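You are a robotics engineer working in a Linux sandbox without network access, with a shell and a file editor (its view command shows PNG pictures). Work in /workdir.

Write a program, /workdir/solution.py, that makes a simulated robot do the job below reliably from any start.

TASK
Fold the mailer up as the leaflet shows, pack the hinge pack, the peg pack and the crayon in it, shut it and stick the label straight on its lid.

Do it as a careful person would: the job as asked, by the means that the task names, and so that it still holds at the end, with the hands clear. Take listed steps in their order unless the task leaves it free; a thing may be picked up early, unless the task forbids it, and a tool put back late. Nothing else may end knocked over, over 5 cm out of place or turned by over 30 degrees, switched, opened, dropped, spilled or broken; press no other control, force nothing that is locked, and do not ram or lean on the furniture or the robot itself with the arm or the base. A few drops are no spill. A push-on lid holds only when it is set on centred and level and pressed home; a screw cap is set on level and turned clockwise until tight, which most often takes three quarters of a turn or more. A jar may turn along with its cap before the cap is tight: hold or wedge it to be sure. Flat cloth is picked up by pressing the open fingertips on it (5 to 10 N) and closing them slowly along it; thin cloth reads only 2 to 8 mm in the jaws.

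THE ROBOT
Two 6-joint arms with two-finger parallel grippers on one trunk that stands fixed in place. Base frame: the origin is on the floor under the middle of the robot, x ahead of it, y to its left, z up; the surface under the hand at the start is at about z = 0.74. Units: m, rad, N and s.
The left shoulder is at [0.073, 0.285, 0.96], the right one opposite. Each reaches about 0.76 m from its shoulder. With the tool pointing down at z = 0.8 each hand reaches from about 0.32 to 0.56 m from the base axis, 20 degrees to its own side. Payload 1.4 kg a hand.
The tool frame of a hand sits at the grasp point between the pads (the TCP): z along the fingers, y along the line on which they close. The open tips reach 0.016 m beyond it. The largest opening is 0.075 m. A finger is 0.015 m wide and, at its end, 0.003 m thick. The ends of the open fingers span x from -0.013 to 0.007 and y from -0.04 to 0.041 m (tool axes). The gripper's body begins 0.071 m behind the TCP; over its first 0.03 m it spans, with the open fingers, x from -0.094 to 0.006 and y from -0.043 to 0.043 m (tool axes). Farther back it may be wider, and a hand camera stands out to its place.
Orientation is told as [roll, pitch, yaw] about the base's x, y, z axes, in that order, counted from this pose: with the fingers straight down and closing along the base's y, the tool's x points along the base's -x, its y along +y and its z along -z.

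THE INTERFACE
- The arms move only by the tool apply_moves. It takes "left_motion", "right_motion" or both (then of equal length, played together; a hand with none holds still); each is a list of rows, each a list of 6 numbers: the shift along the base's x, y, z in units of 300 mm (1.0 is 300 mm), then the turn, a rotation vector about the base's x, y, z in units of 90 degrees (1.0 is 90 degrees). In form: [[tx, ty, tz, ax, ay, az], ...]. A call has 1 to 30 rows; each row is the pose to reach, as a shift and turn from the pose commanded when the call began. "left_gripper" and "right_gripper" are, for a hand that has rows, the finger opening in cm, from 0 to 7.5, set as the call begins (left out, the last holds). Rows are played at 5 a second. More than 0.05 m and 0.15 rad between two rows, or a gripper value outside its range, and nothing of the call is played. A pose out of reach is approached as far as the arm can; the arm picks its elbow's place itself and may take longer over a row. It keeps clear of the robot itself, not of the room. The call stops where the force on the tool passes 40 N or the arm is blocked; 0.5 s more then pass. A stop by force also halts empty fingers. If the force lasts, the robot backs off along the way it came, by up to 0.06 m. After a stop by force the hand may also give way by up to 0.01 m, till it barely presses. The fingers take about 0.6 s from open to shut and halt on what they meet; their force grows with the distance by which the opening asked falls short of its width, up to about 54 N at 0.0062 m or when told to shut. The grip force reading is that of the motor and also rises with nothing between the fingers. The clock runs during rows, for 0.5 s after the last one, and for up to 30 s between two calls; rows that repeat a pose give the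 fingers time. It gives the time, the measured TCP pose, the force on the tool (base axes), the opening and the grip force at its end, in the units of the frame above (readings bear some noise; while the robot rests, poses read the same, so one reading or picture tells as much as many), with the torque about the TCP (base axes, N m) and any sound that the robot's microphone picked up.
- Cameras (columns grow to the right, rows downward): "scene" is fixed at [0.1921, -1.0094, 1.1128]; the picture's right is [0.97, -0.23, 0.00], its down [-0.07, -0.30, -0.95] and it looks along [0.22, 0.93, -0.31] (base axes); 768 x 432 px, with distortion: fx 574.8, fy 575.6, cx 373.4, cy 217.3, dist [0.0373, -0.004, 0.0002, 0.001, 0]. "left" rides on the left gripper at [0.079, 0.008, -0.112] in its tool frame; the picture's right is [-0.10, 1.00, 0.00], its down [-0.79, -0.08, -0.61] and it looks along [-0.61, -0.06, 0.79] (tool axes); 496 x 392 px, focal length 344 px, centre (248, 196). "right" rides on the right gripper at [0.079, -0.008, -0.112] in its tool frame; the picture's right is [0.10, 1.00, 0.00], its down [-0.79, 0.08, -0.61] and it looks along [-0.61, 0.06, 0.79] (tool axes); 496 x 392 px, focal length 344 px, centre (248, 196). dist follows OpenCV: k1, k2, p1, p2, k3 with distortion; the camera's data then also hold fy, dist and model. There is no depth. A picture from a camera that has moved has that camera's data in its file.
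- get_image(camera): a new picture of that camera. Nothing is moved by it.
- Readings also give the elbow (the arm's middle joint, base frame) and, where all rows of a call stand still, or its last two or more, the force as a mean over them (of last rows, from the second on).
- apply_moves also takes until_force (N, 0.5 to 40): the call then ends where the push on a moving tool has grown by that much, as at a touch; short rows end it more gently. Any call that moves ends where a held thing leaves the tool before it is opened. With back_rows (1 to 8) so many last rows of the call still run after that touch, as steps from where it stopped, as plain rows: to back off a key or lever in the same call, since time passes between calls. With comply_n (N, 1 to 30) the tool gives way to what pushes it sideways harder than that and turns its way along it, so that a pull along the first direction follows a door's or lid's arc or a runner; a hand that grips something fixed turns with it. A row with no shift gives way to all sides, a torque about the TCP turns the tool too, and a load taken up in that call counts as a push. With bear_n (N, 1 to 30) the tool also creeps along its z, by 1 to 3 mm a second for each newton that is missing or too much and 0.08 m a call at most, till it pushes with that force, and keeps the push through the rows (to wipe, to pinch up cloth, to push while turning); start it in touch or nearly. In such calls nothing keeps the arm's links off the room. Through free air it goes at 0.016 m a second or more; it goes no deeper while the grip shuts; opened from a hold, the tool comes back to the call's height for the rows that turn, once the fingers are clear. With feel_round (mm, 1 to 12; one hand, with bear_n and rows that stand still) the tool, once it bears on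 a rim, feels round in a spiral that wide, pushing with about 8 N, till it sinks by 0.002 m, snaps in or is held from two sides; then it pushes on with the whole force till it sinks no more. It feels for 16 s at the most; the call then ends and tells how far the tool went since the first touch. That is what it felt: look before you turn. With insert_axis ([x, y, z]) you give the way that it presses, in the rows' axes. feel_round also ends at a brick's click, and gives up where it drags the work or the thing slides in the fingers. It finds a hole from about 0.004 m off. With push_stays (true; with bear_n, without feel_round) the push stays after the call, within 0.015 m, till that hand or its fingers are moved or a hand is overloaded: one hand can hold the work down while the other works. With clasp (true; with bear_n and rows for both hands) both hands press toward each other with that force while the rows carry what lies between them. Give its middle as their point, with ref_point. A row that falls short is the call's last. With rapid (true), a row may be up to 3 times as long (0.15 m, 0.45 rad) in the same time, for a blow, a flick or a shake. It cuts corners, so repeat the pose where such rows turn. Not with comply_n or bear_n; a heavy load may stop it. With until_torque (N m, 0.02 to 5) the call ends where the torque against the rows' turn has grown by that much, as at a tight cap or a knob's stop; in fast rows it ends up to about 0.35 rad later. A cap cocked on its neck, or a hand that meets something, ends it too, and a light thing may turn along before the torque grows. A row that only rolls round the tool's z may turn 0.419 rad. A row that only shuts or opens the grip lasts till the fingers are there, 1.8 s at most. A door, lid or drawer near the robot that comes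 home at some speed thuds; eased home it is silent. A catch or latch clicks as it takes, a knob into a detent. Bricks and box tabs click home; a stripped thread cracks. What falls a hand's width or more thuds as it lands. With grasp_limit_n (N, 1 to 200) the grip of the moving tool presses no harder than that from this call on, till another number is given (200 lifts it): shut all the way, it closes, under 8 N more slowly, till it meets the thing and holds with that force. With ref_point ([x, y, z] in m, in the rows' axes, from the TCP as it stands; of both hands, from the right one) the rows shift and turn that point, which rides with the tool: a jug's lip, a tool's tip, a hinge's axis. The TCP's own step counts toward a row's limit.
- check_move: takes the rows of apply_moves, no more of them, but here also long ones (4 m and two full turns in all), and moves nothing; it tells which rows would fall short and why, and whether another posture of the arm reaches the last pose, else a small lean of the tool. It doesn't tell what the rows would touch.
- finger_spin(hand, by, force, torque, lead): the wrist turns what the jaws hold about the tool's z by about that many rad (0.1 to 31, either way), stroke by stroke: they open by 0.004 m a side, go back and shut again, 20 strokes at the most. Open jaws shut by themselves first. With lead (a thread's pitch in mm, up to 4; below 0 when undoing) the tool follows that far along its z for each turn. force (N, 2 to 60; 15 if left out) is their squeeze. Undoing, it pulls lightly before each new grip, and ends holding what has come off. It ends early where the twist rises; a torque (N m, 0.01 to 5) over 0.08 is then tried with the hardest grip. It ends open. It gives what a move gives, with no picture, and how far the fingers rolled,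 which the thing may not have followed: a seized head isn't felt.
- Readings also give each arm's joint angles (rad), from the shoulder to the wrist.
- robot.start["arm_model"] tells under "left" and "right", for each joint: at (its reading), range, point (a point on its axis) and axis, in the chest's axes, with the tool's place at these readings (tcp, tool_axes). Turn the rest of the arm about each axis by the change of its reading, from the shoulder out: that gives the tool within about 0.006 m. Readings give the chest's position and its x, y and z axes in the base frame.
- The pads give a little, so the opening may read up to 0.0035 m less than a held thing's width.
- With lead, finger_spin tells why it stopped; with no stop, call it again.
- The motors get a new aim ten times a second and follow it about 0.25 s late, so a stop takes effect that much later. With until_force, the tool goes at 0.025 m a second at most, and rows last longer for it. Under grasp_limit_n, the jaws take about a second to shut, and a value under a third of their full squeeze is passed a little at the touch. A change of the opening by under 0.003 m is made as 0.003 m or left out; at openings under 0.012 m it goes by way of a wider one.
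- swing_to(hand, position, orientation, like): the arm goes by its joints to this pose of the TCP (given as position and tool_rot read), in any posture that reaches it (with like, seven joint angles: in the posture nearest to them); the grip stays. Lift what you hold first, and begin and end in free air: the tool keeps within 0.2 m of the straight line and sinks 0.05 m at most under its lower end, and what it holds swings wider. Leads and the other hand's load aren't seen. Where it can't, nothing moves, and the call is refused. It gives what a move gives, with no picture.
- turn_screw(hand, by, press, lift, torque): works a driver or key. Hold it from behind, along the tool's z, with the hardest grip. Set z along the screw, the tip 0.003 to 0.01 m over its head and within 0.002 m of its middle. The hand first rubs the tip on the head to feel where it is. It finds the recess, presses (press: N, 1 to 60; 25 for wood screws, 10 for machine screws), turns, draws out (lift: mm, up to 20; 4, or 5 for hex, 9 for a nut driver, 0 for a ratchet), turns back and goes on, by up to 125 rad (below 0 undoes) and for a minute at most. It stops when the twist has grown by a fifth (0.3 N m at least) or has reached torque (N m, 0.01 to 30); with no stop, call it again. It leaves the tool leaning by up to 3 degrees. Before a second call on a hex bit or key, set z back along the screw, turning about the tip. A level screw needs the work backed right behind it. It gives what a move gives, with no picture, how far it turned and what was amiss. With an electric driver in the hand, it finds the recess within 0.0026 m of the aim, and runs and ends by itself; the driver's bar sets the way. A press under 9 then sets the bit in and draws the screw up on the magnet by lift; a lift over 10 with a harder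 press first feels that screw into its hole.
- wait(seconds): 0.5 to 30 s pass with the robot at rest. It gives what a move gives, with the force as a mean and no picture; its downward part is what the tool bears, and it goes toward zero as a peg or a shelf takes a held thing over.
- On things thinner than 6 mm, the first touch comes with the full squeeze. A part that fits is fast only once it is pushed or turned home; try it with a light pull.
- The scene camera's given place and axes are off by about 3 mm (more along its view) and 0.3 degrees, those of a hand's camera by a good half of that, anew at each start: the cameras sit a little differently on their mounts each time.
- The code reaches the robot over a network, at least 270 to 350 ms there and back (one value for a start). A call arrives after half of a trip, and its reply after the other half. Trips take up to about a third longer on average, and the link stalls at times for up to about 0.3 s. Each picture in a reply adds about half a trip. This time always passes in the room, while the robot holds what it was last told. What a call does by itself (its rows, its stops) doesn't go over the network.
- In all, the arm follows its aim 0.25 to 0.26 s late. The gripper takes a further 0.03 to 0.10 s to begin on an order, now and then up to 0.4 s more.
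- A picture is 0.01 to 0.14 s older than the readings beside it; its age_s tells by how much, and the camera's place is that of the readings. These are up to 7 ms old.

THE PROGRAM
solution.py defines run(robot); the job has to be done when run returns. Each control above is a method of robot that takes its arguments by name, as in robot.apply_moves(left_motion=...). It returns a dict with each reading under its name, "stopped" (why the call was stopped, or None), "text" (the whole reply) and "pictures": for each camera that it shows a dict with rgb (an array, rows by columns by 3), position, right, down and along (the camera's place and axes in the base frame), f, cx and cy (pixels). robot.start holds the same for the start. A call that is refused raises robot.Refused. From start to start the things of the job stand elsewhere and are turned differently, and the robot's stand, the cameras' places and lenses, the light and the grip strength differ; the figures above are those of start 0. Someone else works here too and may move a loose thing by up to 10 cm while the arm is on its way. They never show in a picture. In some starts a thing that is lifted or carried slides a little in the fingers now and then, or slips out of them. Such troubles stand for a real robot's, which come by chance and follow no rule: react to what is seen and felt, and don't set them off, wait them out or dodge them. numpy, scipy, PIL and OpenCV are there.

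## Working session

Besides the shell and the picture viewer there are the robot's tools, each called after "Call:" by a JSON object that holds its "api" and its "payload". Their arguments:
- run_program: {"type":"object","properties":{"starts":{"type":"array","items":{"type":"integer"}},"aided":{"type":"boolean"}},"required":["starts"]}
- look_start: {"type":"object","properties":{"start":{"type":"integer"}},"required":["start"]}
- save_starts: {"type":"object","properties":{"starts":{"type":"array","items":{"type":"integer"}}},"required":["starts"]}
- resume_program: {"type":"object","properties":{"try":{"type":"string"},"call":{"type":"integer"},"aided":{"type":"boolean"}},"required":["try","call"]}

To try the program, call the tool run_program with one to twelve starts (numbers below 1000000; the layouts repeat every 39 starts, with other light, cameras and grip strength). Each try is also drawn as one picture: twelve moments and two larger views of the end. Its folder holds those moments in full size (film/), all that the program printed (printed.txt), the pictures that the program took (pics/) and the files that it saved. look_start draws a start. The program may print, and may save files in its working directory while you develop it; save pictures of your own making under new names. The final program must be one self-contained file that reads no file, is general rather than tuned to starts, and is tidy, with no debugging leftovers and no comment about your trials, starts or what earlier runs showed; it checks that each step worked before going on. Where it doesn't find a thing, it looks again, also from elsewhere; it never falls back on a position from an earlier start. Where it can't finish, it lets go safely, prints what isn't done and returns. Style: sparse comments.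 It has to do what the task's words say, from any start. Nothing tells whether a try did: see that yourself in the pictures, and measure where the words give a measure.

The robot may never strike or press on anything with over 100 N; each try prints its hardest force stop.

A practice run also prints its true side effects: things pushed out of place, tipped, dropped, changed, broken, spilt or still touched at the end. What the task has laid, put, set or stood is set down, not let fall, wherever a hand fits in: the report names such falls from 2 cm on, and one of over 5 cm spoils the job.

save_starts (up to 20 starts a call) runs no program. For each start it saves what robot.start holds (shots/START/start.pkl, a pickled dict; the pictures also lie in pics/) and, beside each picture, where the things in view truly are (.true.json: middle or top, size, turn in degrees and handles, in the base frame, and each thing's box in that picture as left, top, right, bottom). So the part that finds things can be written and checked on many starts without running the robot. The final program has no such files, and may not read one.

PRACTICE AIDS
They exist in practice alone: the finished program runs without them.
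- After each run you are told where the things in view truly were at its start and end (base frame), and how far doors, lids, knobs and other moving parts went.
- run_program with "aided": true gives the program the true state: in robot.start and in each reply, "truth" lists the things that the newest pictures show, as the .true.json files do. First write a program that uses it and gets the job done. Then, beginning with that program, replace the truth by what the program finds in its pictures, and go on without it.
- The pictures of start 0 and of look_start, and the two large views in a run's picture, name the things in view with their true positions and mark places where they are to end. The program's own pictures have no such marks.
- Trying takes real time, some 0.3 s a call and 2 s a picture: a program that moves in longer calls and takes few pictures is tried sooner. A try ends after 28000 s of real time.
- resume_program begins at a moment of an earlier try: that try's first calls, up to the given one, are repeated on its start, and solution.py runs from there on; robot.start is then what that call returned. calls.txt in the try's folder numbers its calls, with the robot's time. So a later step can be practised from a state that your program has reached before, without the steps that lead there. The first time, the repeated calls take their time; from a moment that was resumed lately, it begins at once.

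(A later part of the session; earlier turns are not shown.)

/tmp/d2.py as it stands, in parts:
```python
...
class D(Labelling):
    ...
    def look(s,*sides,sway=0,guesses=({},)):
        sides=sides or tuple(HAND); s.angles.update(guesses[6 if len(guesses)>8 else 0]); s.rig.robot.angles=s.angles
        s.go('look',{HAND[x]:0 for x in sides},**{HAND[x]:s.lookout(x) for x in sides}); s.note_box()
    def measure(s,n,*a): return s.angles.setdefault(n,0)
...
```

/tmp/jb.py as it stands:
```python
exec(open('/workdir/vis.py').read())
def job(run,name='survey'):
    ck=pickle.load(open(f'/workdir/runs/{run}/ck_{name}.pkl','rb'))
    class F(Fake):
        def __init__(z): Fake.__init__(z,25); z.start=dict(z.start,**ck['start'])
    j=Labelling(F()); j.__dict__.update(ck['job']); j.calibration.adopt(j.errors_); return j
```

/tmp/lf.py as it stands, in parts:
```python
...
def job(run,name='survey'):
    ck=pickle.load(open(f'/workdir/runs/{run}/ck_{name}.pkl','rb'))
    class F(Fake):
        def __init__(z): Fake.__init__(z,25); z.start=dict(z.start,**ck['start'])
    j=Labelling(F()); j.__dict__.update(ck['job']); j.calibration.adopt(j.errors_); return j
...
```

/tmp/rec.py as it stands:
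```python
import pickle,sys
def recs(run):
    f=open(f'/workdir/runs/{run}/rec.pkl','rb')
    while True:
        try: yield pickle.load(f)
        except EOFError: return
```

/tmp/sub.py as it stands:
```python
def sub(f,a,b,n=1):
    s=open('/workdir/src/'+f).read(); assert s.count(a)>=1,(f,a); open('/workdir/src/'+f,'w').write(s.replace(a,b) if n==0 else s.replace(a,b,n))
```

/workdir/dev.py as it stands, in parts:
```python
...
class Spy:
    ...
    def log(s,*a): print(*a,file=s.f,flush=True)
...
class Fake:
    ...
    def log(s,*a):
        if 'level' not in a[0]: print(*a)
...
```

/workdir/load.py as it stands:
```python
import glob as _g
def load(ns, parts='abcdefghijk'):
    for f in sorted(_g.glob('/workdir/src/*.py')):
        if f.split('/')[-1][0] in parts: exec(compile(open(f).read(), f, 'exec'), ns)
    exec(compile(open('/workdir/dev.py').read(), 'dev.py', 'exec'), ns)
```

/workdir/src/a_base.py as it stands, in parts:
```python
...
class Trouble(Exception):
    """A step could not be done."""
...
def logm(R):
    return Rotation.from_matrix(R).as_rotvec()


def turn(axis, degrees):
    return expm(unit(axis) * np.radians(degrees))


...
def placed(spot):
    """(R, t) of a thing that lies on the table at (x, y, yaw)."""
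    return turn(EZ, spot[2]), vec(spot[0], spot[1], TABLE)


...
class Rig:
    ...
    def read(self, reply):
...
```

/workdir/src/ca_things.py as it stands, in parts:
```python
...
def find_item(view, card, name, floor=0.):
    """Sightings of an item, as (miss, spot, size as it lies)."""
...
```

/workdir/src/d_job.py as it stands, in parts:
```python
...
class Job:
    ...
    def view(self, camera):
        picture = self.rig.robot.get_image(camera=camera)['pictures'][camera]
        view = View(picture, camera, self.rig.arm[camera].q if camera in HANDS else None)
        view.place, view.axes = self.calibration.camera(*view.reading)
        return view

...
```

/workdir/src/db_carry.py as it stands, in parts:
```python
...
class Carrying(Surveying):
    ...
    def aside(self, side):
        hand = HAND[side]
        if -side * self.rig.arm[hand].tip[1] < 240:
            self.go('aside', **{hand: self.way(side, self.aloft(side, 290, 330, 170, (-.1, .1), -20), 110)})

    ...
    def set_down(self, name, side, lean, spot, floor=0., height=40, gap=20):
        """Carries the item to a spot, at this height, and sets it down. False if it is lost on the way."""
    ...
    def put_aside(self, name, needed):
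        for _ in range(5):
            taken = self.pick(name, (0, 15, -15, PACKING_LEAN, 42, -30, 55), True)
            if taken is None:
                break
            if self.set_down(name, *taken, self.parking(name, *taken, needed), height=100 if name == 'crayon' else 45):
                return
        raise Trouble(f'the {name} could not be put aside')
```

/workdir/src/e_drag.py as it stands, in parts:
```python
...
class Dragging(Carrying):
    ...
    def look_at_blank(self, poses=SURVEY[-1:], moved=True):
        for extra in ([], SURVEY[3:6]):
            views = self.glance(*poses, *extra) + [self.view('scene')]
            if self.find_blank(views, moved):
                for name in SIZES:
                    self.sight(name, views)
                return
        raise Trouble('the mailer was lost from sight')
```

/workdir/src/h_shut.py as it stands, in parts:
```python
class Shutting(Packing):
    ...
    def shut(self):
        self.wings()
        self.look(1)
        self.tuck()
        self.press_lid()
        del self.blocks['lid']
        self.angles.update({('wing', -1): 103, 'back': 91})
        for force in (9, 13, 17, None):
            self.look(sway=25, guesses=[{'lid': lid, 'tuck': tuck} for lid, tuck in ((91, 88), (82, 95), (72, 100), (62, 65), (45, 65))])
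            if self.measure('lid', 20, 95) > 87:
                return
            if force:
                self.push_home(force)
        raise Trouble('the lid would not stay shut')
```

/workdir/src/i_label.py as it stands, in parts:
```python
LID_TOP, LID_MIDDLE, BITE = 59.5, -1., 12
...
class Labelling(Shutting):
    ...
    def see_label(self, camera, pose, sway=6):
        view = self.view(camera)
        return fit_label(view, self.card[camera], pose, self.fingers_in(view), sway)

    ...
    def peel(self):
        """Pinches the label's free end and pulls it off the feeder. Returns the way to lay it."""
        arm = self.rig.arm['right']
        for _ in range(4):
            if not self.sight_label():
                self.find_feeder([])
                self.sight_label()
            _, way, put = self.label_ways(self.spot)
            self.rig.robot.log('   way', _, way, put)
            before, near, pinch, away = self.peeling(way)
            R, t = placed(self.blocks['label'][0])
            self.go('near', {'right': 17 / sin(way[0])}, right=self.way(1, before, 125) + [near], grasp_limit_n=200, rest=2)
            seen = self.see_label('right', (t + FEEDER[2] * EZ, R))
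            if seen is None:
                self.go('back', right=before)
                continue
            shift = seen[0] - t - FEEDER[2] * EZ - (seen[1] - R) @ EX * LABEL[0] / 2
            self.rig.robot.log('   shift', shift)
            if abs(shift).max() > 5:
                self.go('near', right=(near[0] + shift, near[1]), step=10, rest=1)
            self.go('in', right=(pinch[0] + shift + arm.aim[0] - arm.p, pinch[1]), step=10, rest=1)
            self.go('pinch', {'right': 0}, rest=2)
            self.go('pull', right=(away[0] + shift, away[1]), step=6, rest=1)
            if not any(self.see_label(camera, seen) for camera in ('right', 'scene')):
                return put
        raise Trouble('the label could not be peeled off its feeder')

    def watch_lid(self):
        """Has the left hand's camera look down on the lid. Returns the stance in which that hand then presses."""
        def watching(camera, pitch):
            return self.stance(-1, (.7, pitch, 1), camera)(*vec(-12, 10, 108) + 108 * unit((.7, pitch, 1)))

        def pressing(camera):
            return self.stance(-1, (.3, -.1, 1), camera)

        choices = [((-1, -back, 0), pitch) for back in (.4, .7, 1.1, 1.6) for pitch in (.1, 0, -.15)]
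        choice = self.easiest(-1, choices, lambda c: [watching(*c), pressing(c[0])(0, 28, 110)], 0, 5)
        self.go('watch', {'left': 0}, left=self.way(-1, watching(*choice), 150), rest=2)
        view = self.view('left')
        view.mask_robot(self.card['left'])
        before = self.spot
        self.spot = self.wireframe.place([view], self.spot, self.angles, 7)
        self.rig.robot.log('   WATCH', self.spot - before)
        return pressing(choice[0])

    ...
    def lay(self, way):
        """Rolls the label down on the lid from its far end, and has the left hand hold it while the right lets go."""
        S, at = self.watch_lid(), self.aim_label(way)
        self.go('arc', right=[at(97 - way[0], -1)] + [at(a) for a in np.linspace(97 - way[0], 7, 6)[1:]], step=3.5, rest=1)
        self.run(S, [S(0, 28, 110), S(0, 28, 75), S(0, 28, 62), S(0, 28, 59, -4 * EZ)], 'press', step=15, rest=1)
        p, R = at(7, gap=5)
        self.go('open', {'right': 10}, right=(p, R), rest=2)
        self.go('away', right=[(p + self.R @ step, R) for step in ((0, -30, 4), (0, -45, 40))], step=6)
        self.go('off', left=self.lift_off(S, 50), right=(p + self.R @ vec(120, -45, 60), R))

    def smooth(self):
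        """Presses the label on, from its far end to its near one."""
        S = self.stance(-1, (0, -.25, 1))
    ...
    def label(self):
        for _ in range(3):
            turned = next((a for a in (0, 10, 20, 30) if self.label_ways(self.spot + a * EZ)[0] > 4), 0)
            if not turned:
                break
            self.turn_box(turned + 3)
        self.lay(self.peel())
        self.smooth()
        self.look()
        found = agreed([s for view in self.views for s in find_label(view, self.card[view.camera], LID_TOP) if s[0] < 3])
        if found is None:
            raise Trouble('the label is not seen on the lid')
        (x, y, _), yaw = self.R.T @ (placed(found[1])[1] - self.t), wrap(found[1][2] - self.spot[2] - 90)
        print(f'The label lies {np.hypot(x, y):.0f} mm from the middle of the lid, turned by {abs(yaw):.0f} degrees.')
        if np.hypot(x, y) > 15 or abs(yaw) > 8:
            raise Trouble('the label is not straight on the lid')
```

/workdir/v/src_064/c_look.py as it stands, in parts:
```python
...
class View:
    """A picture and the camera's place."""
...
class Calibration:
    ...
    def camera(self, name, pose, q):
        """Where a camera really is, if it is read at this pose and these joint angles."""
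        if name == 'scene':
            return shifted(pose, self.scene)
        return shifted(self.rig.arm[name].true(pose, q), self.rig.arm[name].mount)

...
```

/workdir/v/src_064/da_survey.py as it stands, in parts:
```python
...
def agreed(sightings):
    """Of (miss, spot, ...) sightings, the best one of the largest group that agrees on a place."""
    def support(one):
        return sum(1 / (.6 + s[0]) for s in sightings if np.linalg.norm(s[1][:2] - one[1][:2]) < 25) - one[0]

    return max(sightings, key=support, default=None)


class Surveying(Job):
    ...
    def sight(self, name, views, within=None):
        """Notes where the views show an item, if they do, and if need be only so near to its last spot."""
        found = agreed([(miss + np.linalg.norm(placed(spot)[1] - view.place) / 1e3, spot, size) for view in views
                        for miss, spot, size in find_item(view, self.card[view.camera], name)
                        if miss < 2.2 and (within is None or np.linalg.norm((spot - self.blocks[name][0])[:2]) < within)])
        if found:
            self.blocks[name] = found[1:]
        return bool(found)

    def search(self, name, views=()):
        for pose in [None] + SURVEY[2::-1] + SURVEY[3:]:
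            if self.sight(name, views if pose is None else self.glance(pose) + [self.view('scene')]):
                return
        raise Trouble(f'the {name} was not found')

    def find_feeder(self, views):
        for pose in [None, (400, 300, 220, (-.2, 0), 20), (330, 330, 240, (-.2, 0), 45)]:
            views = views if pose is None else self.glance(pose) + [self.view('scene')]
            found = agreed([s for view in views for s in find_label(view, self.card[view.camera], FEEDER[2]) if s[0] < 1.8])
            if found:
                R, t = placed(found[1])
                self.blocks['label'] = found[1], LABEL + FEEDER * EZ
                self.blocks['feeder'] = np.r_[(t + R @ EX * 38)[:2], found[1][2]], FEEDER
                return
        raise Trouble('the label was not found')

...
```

View /workdir/v/m.png

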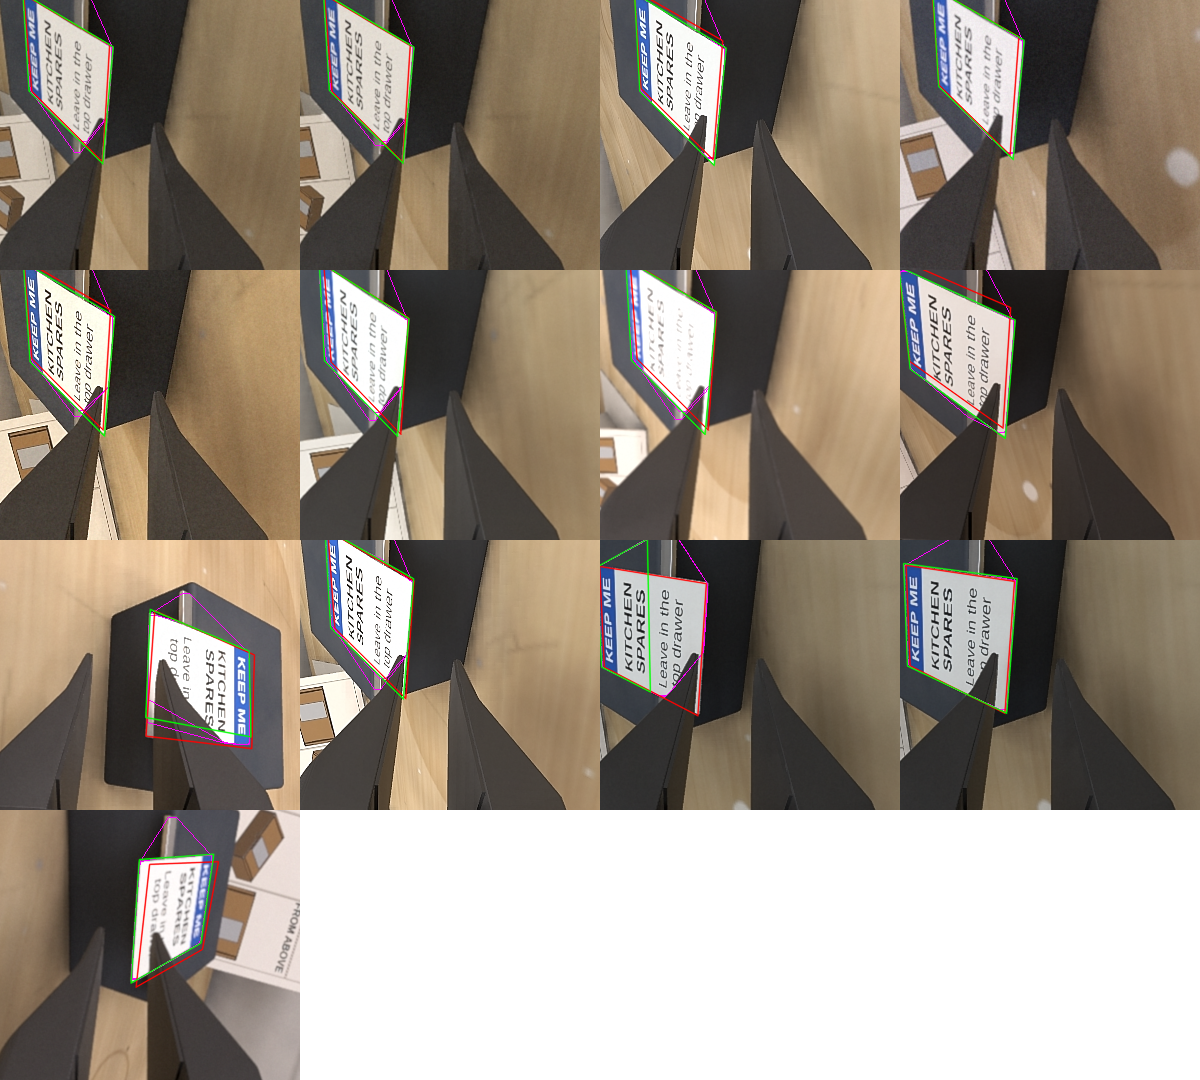

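```bash
cd /workdir; sed -i '/^FINGER=np.array/d' dev.py; python /tmp/lf.py; cat /tmp/jb.py > /tmp/la.py; cat >> /tmp/la.py <<'E'
ims=[]
for run in sorted(glob.glob('/workdir/runs/0[6-9][0-9]_*')):
    run=run.split('/')[-1]
    if not os.path.exists(f'/workdir/runs/{run}/ck_done.pkl') or run<(sys.argv[1:]or['060'])[0]: continue
    L=open(f'/workdir/runs/{run}/log.txt').read(); j=job(run,'done')
    def V_(n,c):
        d=pickle.load(open(f'/workdir/runs/{run}/p{n:03d}_{c}.pkl','rb')); j.rig.read(d['last'])
        V=View(d['pic'],c,np.array(d['last'][c+'_joint angles'])[JOINTS] if c in HANDS else None); V.place,V.axes=j.calibration.camera(*V.reading); V.d=d; j.view=lambda c:V; return V
    out=[]
    for m in re.finditer(r'(\d+) pull ',L):
        R,t=placed(j.blocks['label'][0])
        for k,c in((1,'right'),(2,'scene')):
            try: V_(int(m[1])+k,c); out.append(c[0]+str(int(j.see_label(c,(t+75*EZ,R)) is not None)))
            except FileNotFoundError: pass
    for m in re.finditer(r'(\d+) img left[^\n]*\n   AIM (.*)',L):
        V=V_(int(m[1]),'left'); R,t=V.d['box']; far=t+R@vec(0,44,59.5); axes=R@turn(EZ,90)@turn(EY,42)
        f=j.see_label('left',(far+15*EZ-axes@EX*45,axes),12)
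        print(run,m[2],'|',None if f is None else (R.T@(f[0]+45*f[1][:,0]-far),np.degrees(logm(axes.T@f[1]))))
    print(out)
E
python /tmp/la.py | sed 's/array//g'
```

```text
061_start25 [-1.5  0.3  0.1] (array([-0.8,  1. , -0.4]), array([ 0.4, -1. , -0.7]))
062_start25 [-0.7  0.5 -0.5] (array([-0.9,  0.7, -0.5]), array([ 0.3, -1. , -0.8]))
064_start17 [-1.   3.   0.2] (array([ 1.7,  3.2, -1. ]), array([ 0.4, -0.8, -0.9]))
064_start2 [-3.7  2.1  0.6] (array([-1. ,  2.2, -0.7]), array([ 0.3, -0.8, -0.6]))
065_start0 [-2.3  2.9  0.8] (array([ 1.,  3., -1.]), array([ 0.1, -1.2, -0.9]))
065_start11 [-2.1  0.4  2.2] (array([-2.5,  1.2,  2.5]), array([ 0.2, -1.1, -1.3]))
065_start12 [-4.8 -1.7  4.2] (array([-2.2,  0.1,  2.5]), array([ 0.5, -0.8, -0.6]))
065_start16 [-1.5  5.   1.2] (array([ 1. ,  5.2, -0.5]), array([ 0.6, -0.7, -0.4]))
065_start6 [ 12.7   9.7 -15.7] (array([-0.5, -0.5, -1.2]), array([-1.3,  0.6,  1.7]))
065_start7 [-1.6 -1.1  1.8] (array([1.2, 0.6, 0.2]), array([ 0.2, -0.8, -0.9]))
065_start8 [  4.5 -16.8  21. ] (array([-0.8, -0.3, -0.1]), array([ 0.3, -1.3, -0. ]))
065_start8 [-2.5 -0.4  0.9] (array([-0.8, -0.2, -0.3]), array([ 0.2, -1.3,  0. ]))
065_start9 [-2.1  1.  -3.4] (array([ 0.6,  1.1, -4.6]), array([-1. , -0.6,  2. ]))
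['r0', 's0']
062_start25 [ 6.  -3.9 21.6] [-1.  -1.5 -0.4] | (([ 6.1, -0.4, 21.3]), ([-1.2, -1.5, -0.4]))
062_start25 [ 1.4 -1.  12.3] [ 0.2 -1.6 -0.3] | (([ 1.2,  2.5, 12.5]), ([ 0.1, -1.7, -0.1]))
062_start25 [-0.  -0.5 11.1] [ 0.6 -0.7 -0.3] | (([-0.2,  4.2, 11.8]), ([-0.3, -2.3, -0. ]))
['r0', 's0']
064_start17 [ 5.5  3.2 15.8] [-0.8 -2.2 -0.3] | (([ 5.3,  3.2, 16.3]), ([-0.4, -1.9, -0.3]))
064_start17 [ 0.2  0.6 12.1] [-0.3 -2.2 -0.1] | (([-0. ,  0.6, 12.7]), ([ 0.1, -1.8, -0.1]))
['r0', 's0']
064_start2 [ 2.6  0.7 22.4] [ 0.8 -1.  -0.7] | (([ 2.7,  1.3, 22. ]), ([-0.5, -1.7, -0.7]))
064_start2 [ 1.  -0.4 13.6] [-0.7 -0.4 -0.6] | (([ 0.7, -0.5, 14.3]), ([-0.3, -0.2, -0.5]))
['r0', 's0']
065_start0 [ 6.2 -0.2 20.3] [ 0.3 -1.2 -1.2] | (([ 6. , -0.2, 20.7]), ([ 0.6, -1. , -1.2]))
065_start0 [ 2.9  0.6 11.6] [-0.6 -1.1 -0.9] | (([ 2.4,  0.5, 13. ]), ([ 0.4, -0.5, -0.9]))
065_start0 [ 1.4 -0.   8.6] [ 0.3 -1.1 -0.1] | (([1.6, 1.3, 8. ]), ([ 1.1, -2.1,  0.1]))
['r0', 's0']
065_start11 [ 7.5 -3.9 22.2] [ 0.3 -0.9 -1.1] | (([ 9.1, -4.2, 17.6]), ([ 0. ,  0.8, -1.8]))
065_start11 [ 2.1 -1.8 11.8] [ 0.5 -0.7 -0.6] | (([ 1.8, -1.8, 12.2]), ([ 0.5, -0.8, -0.5]))
065_start11 [-1.3  0.6 11.7] [ 0.4 -1.3 -0.4] | (([-1.7,  0.8, 12.1]), ([ 0.2, -1.4, -0.1]))
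['r0', 's0']
065_start12 [ 0.3  1.5 15.8] [-0.6 -1.6 -0.3] | (([ 1. ,  2. , 13.4]), ([-1. , -1.9, -0.1]))
065_start12 [ 0.1  0.8 16. ] [-0.  -1.7  0.2] | (([-0.2,  0.7, 16.8]), ([ 0.4, -1.4,  0.2]))
065_start12 [ 0.2  1.3 14.3] [-0.1 -2.2  0.2] | (([-0.1,  1.3, 14.8]), ([ 0.1, -2.1,  0.3]))
['r0', 's0']
065_start16 [ 6.7  2.4 14.5] [-0.8 -1.6 -0.5] | (([ 6.5,  2.9, 15.3]), ([-1.4, -2. , -0.4]))
065_start16 [-1.6 -0.3 13.4] [-0.4 -1.2 -0.1] | (([-1.4,  1.2, 12.1]), ([ 0.3, -2.4,  0.4]))
065_start16 [-1.8  0.4 11.9] [-0.1 -1.6  0.2] | (([-1.3,  0.5, 10.1]), ([ 0.8, -1.3,  0.3]))
065_start16 [-1.  -0.4 11.4] [-0.1 -1.4  0.2] | (([-0.6,  0.9, 10.1]), ([ 0.6, -2.4,  0.5]))
['r0', 's0']
065_start6 [ 23.  -10.8  29.1] [-1.1 -1.3 -4.3] | (([ 23.3, -10.6,  28. ]), ([-1.6, -1. , -4.3]))
065_start6 [ 4.   0.9 10.2] [ 0.1 -2.3 -0.4] | (([ 2.6, -0.1, 15. ]), ([ 1.8, -1.3, -0.2]))
065_start6 [ 1.7 -0.5  8.5] [-0.6 -2.4 -0. ] | (([ 0.1, -1.4, 14. ]), ([ 1.8, -1.2,  0.2]))
065_start6 [-1.  -0.3 11.1] [-0.1 -2.5  0.2] | (([-2.2, -1. , 15.6]), ([ 1.9, -1.3,  0.2]))
['r0', 's0']
065_start7 [ 4.1 -0.6 20.6] [ 0.5 -0.9 -0.7] | (([ 3.8,  0. , 20.6]), ([-1. , -1.7, -0.4]))
065_start7 [ 0.4  0.2 15.7] [-0.1 -1.9  0. ] | (([ 0.1,  0.2, 16.5]), ([ 0.4, -1.6,  0.1]))
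['r0', 's0']
065_start8 [-1.7  4.4 12.5] [-0.2 -1.1  1.8] | (([-0.5,  4.8, 10. ]), ([-0.3, -1.2,  1.6]))
065_start8 [-0.7  1.  12.4] [-0.8 -1.6  0.1] | (([-0.9,  1. , 12.9]), ([-0.3, -1.4,  0.1]))
['r1', 'r0', 's0']
065_start9 [ 1.7  3.3 13.2] [-3.3 -2.   0.4] | (([ 0.6,  1.9, 17.5]), ([ 0.4, -0.9,  0.4]))
065_start9 [ 1.1  0.8 14. ] [ 0.5 -1.6 -0.1] | (([ 0.2,  0.2, 17.6]), ([ 2.3, -1.2, -0.2]))
['r0', 's0']
```

```bash
cd /workdir; python - <<'E'
exec(open('/tmp/sub.py').read())
sub('da_survey.py',"""        found = agreed([(miss + np.linalg.norm(placed(spot)[1] - view.place) / 1e3, spot, size) for view in views
                        for miss, spot, size in find_item(view, self.card[view.camera], name)
                        if miss < 2.2 and (within is None or np.linalg.norm((spot - self.blocks[name][0])[:2]) < within)])
""","""        def likely(spot):
            if within:
                return np.linalg.norm((spot - self.blocks[name][0])[:2]) < within
            return min(np.linalg.norm((spot - arm.points[0])[:2]) for arm in self.rig.arm.values()) < 680

        found = agreed([(miss + np.linalg.norm(placed(spot)[1] - view.place) / 1e3, spot, size) for view in views
                        for miss, spot, size in find_item(view, self.card[view.camera], name) if miss < 2.2 and likely(spot)])
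""")
sub('da_survey.py',"if s[0] < 1.8]","if s[0] < 2.6]")
sub('e_drag.py',"self.sight(name, views)\n","self.sight(name, views, 130)\n")
sub('db_carry.py',"""            if taken is None:
                break
            if self.set_down(""","""            if taken is None:
                self.search(name)
            elif self.set_down(""")
sub('h_shut.py',"""            if self.measure('lid', 20, 95) > 87:""","""            if self.measure('lid', 20, 95) > (89.5 if force == 9 else 87):""")
sub('i_label.py',"""        before = self.spot
""","")
sub('i_label.py',"""        self.rig.robot.log('   WATCH', self.spot - before)
""","")
s=open('src/i_label.py').read()
a=s.index("        self.look()\n        found = agreed")
s=s[:a]+'''        self.watch_lid()
        seen = self.see_label('left', (self.t + self.R @ vec(0, LID_MIDDLE, LID_TOP), self.R @ turn(EZ, 90)), 9)
        self.aside(-1)
        if seen is None:
            raise Trouble('the label is not seen on the lid')
        off, yaw = np.hypot(*(self.R.T @ (seen[0] - self.t))[:2]), np.degrees(np.arcsin(abs(seen[1][:, 0] @ self.R @ EX)))
        print(f'The label lies {off:.0f} mm from the middle of the lid, turned by {yaw:.0f} degrees.')
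        if off > 12 or yaw > 6:
            raise Trouble('the label is not straight on the lid')
'''
open('src/i_label.py','w').write(s)
sub('i_label.py',"""            self.go('pinch', {'right': 0}, rest=2)
""","""            if np.linalg.norm(arm.aim[0] - arm.p) > 16:
                self.go('back', right=[near, before], step=15)
                continue
            self.go('pinch', {'right': 0}, rest=2)
""")
E
grep -h ' in t' runs/06[45]*/log.txt | cut -c1-70; python /tmp/th.py 065 | cut -c1-130; grep -h -A1 creep runs/065*/log.txt | grep -oE 'creep.*' | sed -E 's/d\(.*\) g/g/; s/M.*//' | tr '\n' ' '
```

```text
429 in t1098 R(322,10,74) d(-0,-1,1) F(1,-1,1) g21  
341 in t878 R(236,110,75) d(-1,-1,1) F(-0,-0,1) g21  
419 in t1056 R(402,131,78) d(-1,-0,2) F(0,0,1) g21  
388 in t1014 R(353,5,80) d(-1,-1,2) F(-0,0,1) g21  
351 in t900 R(302,65,80) d(-0,-1,2) F(-0,-1,1) g21  
384 in t974 R(301,-87,78) d(1,-1,1) F(-0,-0,1) g24  
427 in t1102 R(386,-193,72) d(-6,-5,23) F(-1,-10,10) g28  
361 in t899 R(370,64,77) d(-0,-2,2) F(1,-1,-1) g21  
451 in t1100 R(402,-181,96) d(-1,-2,-2) F(-0,-1,-1) g24  
459 in t1121 R(385,-190,75) d(-0,-3,1) F(-0,-1,-0) g24  
376 in t976 R(487,67,72) d(-0,-2,3) F(-0,-1,0) g21  
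5_start0 L  0.4 lev-1.0 c22 -119,75,0 g61 | -118,75,2 g56 F -2,-2,23 | beL=3 | beL=42
5_start0 R  0.25 lev-1.0 c20 117,74,-1 g58 | 118,74,0 g51 F 2,-1,21 | beR=4 | beR=41
5_start0 R  0.1 lev-1.0 c24 48,-85,-2 g66 | 48,-85,-2 g65 F 0,-1,27 | F=3 | F=38
5_start11 L  0.25 lev-1.0 c16 -118,78,2 g56 | -117,77,3 g56 F -2,-1,21 | beL=4 | beL=40
5_start11 R  0.55 lev-1.5 c23 117,74,-1 g59 | 116,73,-0 g59 F 1,-3,23 | beR=3 | beR=17
5_start11 R  0.1 lev-1.0 c21 45,-86,-2 g68 | 46,-87,-1 g68 F -3,-3,27 | F=3 | F=37
5_start12 L  0.25 lev-1.0 c28 -117,74,-2 g55 | -116,74,-1 g55 F -1,-1,20 | beL=3 | beL=42
5_start12 R  0.55 lev-2.2 c14 121,74,1 g67 | 116,75,2 g58 F 1,-2,23 |  | beR=18
5_start12 L  0.1 lev-11.3 c41 -47,-86,-9 g66 | -47,-87,-10 g66 F 1,-4,26 |  | F=39
5_start16 L  0.1 lev-1.1 c3 -118,76,0 g60 | -118,76,2 g58 F -2,-0,20 | beL=3 | beL=38
5_start16 L  0.25 lev-1.0 c20 117,77,0 g63 | 117,77,1 g62 F 1,-1,21 | beR=3 | beR=40
5_start16 L  0.1 lev-2.5 c11 -48,-87,-1 g63 | -49,-88,-1 g63 F 3,-2,27 | F=3 B=30 | F=36 B=30
5_start4 L  0.55 lev-1.0 c21 -121,73,0 g62 | -119,74,2 g57 F -2,-4,25 | beL=3 | beL=45
5_start4 R  0.25 lev-1.0 c25 117,76,0 g63 | 118,76,2 g50 F 1,-1,23 | beR=3 | beR=41
5_start4 R  0.1 lev-12.6 c39 49,-84,-9 g67 | 50,-84,-11 g67 F -2,-4,28 |  | F=40
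5_start6 L  0.25 lev-1.1 c9 -120,76,-1 g61 | -119,76,1 g54 F -1,0,21 | beL=3 | beL=40
5_start6 L  0.55 lev-0.2 c17 116,77,-1 g62 | 115,77,0 g62 F 1,-1,22 | beR=4 | beR=17
5_start6 L  0.1 lev-1.4 c25 -48,-85,-2 g64 | -49,-86,-1 g64 F 2,-3,27 | F=3 | F=12
5_start7 L  0.55 lev-1.0 c23 -118,75,-0 g57 | -116,75,1 g57 F -2,-2,23 | beL=3 | beL=44
5_start7 R  0.25 lev-2.2 c3 121,77,1 g67 | 117,77,1 g56 F -0,0,22 |  | beR=38
5_start7 R  0.1 lev-1.0 c24 49,-85,-1 g66 | 49,-85,-1 g66 F -1,-3,28 | F=3 | F=36
5_start8 L  0.1 lev-0.9 c29 -118,75,-0 g58 | -117,75,1 g57 F -2,0,20 | beL=3 | beL=42
5_start8 L  0.25 lev-1.8 c4 119,75,0 g62 | 118,75,1 g62 F 2,-0,21 | beR=2 | beR=41
5_start8 L  0.1 lev-1.0 c26 -48,-84,-1 g67 | -49,-85,-1 g67 F 2,-3,27 | F=3 B=34 | F=37 B=34
5_start9 L  0.55 lev-1.0 c30 -119,74,2 g55 | -119,73,3 g55 F -3,-3,25 | beL=4 | beL=47
5_start9 R  0.25 lev-2.3 c6 120,74,-1 g61 | 121,74,-0 g51 F 1,-1,21 | beR=3 | beR=40
5_start9 R  0.1 lev-1.3 c11 47,-86,-1 g67 | 48,-87,-1 g67 F -2,-3,28 | F=2 | F=14
creep t296 L(-118,75,2) g56   creep t358 R(118,74,0) g51   creep t437 R(48,-85,-2) g65   creep t309 L(-117,77,3) g56   creep t372 R(116,73,-0) g59   creep t431 R(46,-87,-1) g68   creep t174 L(-116,74,-1) g55   creep t236 R(116,75,2) g58   creep t306 L(-47,-87,-10) g66   creep t216 L(-118,76,2) g58   creep t278 L(117,77,1) g62   creep t409 L(-49,-88,-1) g63   creep t293 L(-119,74,2) g57   creep t350 R(118,76,2) g50   creep t416 R(50,-84,-11) g67   creep t412 L(-119,76,1) g54   creep t477 L(115,77,0) g62   creep t550 L(-49,-86,-1) g64   creep t207 L(-116,75,1) g57   creep t265 R(117,77,1) g56   creep t341 R(49,-85,-1) g66   creep t306 L(-117,75,1) g57   creep t370 L(118,75,1) g62   creep t545 L(-49,-85,-1) g67   creep t240 L(-119,73,3) g55   creep t300 R(121,74,-0) g51   creep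 t364 R(48,-87,-1) g67   
```

```bash
cd /workdir && ls && ls src && wc -l src/*.py && cat solution.py && cat exp.py && cat build.py
```

```text
__pycache__
build.py
crop.py
dev.py
devlib.py
dr
dry.py
exp.py
fitk.py
kin.py
lag.py
lg
load.py
mont.py
pics
pp.py
rect.py
res.txt
runs
search.py
shots
show.py
sm
solution.py
src
start0
v
vis.py
a_base.py
b_model.py
c_look.py
ca_things.py
cb_track.py
d_job.py
da_survey.py
db_carry.py
e_drag.py
f_fold.py
g_pack.py
h_shut.py
i_label.py
l_main.py
   235 src/a_base.py
    55 src/b_model.py
   241 src/c_look.py
   114 src/ca_things.py
    76 src/cb_track.py
   121 src/d_job.py
   111 src/da_survey.py
   138 src/db_carry.py
   143 src/e_drag.py
   418 src/f_fold.py
    48 src/g_pack.py
   130 src/h_shut.py
   194 src/i_label.py
    25 src/l_main.py
  2049 total
import sys; sys.path.insert(0,'/workdir')
from load import load; load(globals())
exec(open('/workdir/exp.py').read())
def run(robot):
    import shutil,traceback; shutil.copytree('/workdir/src','src'); shutil.copy('/workdir/exp.py','exp.py')
    j=begin(robot,Exp,*which(robot))
    try: script(j)
    except Trouble as e: j.rig.robot.log('TROUBLE',e); print('TROUBLE',e)
    except Exception: j.rig.robot.log(traceback.format_exc()); print(traceback.format_exc()[-400:])
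CHEAT=False
STOP=None
class Exp(Watch,Labelling): pass
def script(j):
    def A():
        j.bring(True,j.look_at_blank); j.look_at_blank(CLOSE_LOOKS,False)
    def B():
        j.back_ears()
        if j.spot[0]<376: j.raise_back(False)
        j.bring(False,lambda:j.look(sway=25))
    def front(): j.front_wall(); j.front_ears()
    def packed():
        for n in PACKING: j.pack(n)
        j.report()
    stages=dict(survey=j.survey,A=A,B=B,front=front,raised=lambda:j.raise_back(True),box=j.side_walls,packed=packed,shut=j.shut,done=j.label)
    names=list(stages); at=j.rig.robot.stage
    for n in names[names.index(at)+1 if at else 0:]:
        stages[n](); save(j,n)
        if n==STOP: break
    j.report()
import glob,re
s=''.join(open(f).read() for f in sorted(glob.glob('/workdir/src/*.py')))
s='\n'.join(l for l in s.split('\n') if 'robot.log(' not in l and '# dev' not in l)
s=s.replace(" or hasattr(self, 'dry')","").replace("self.rig.robot.tag = tag","self.last_move = tag")
open('/workdir/v/final.py','w').write(s)
compile(s,'final','exec'); print(len(s.split('\n')),'lines')
```

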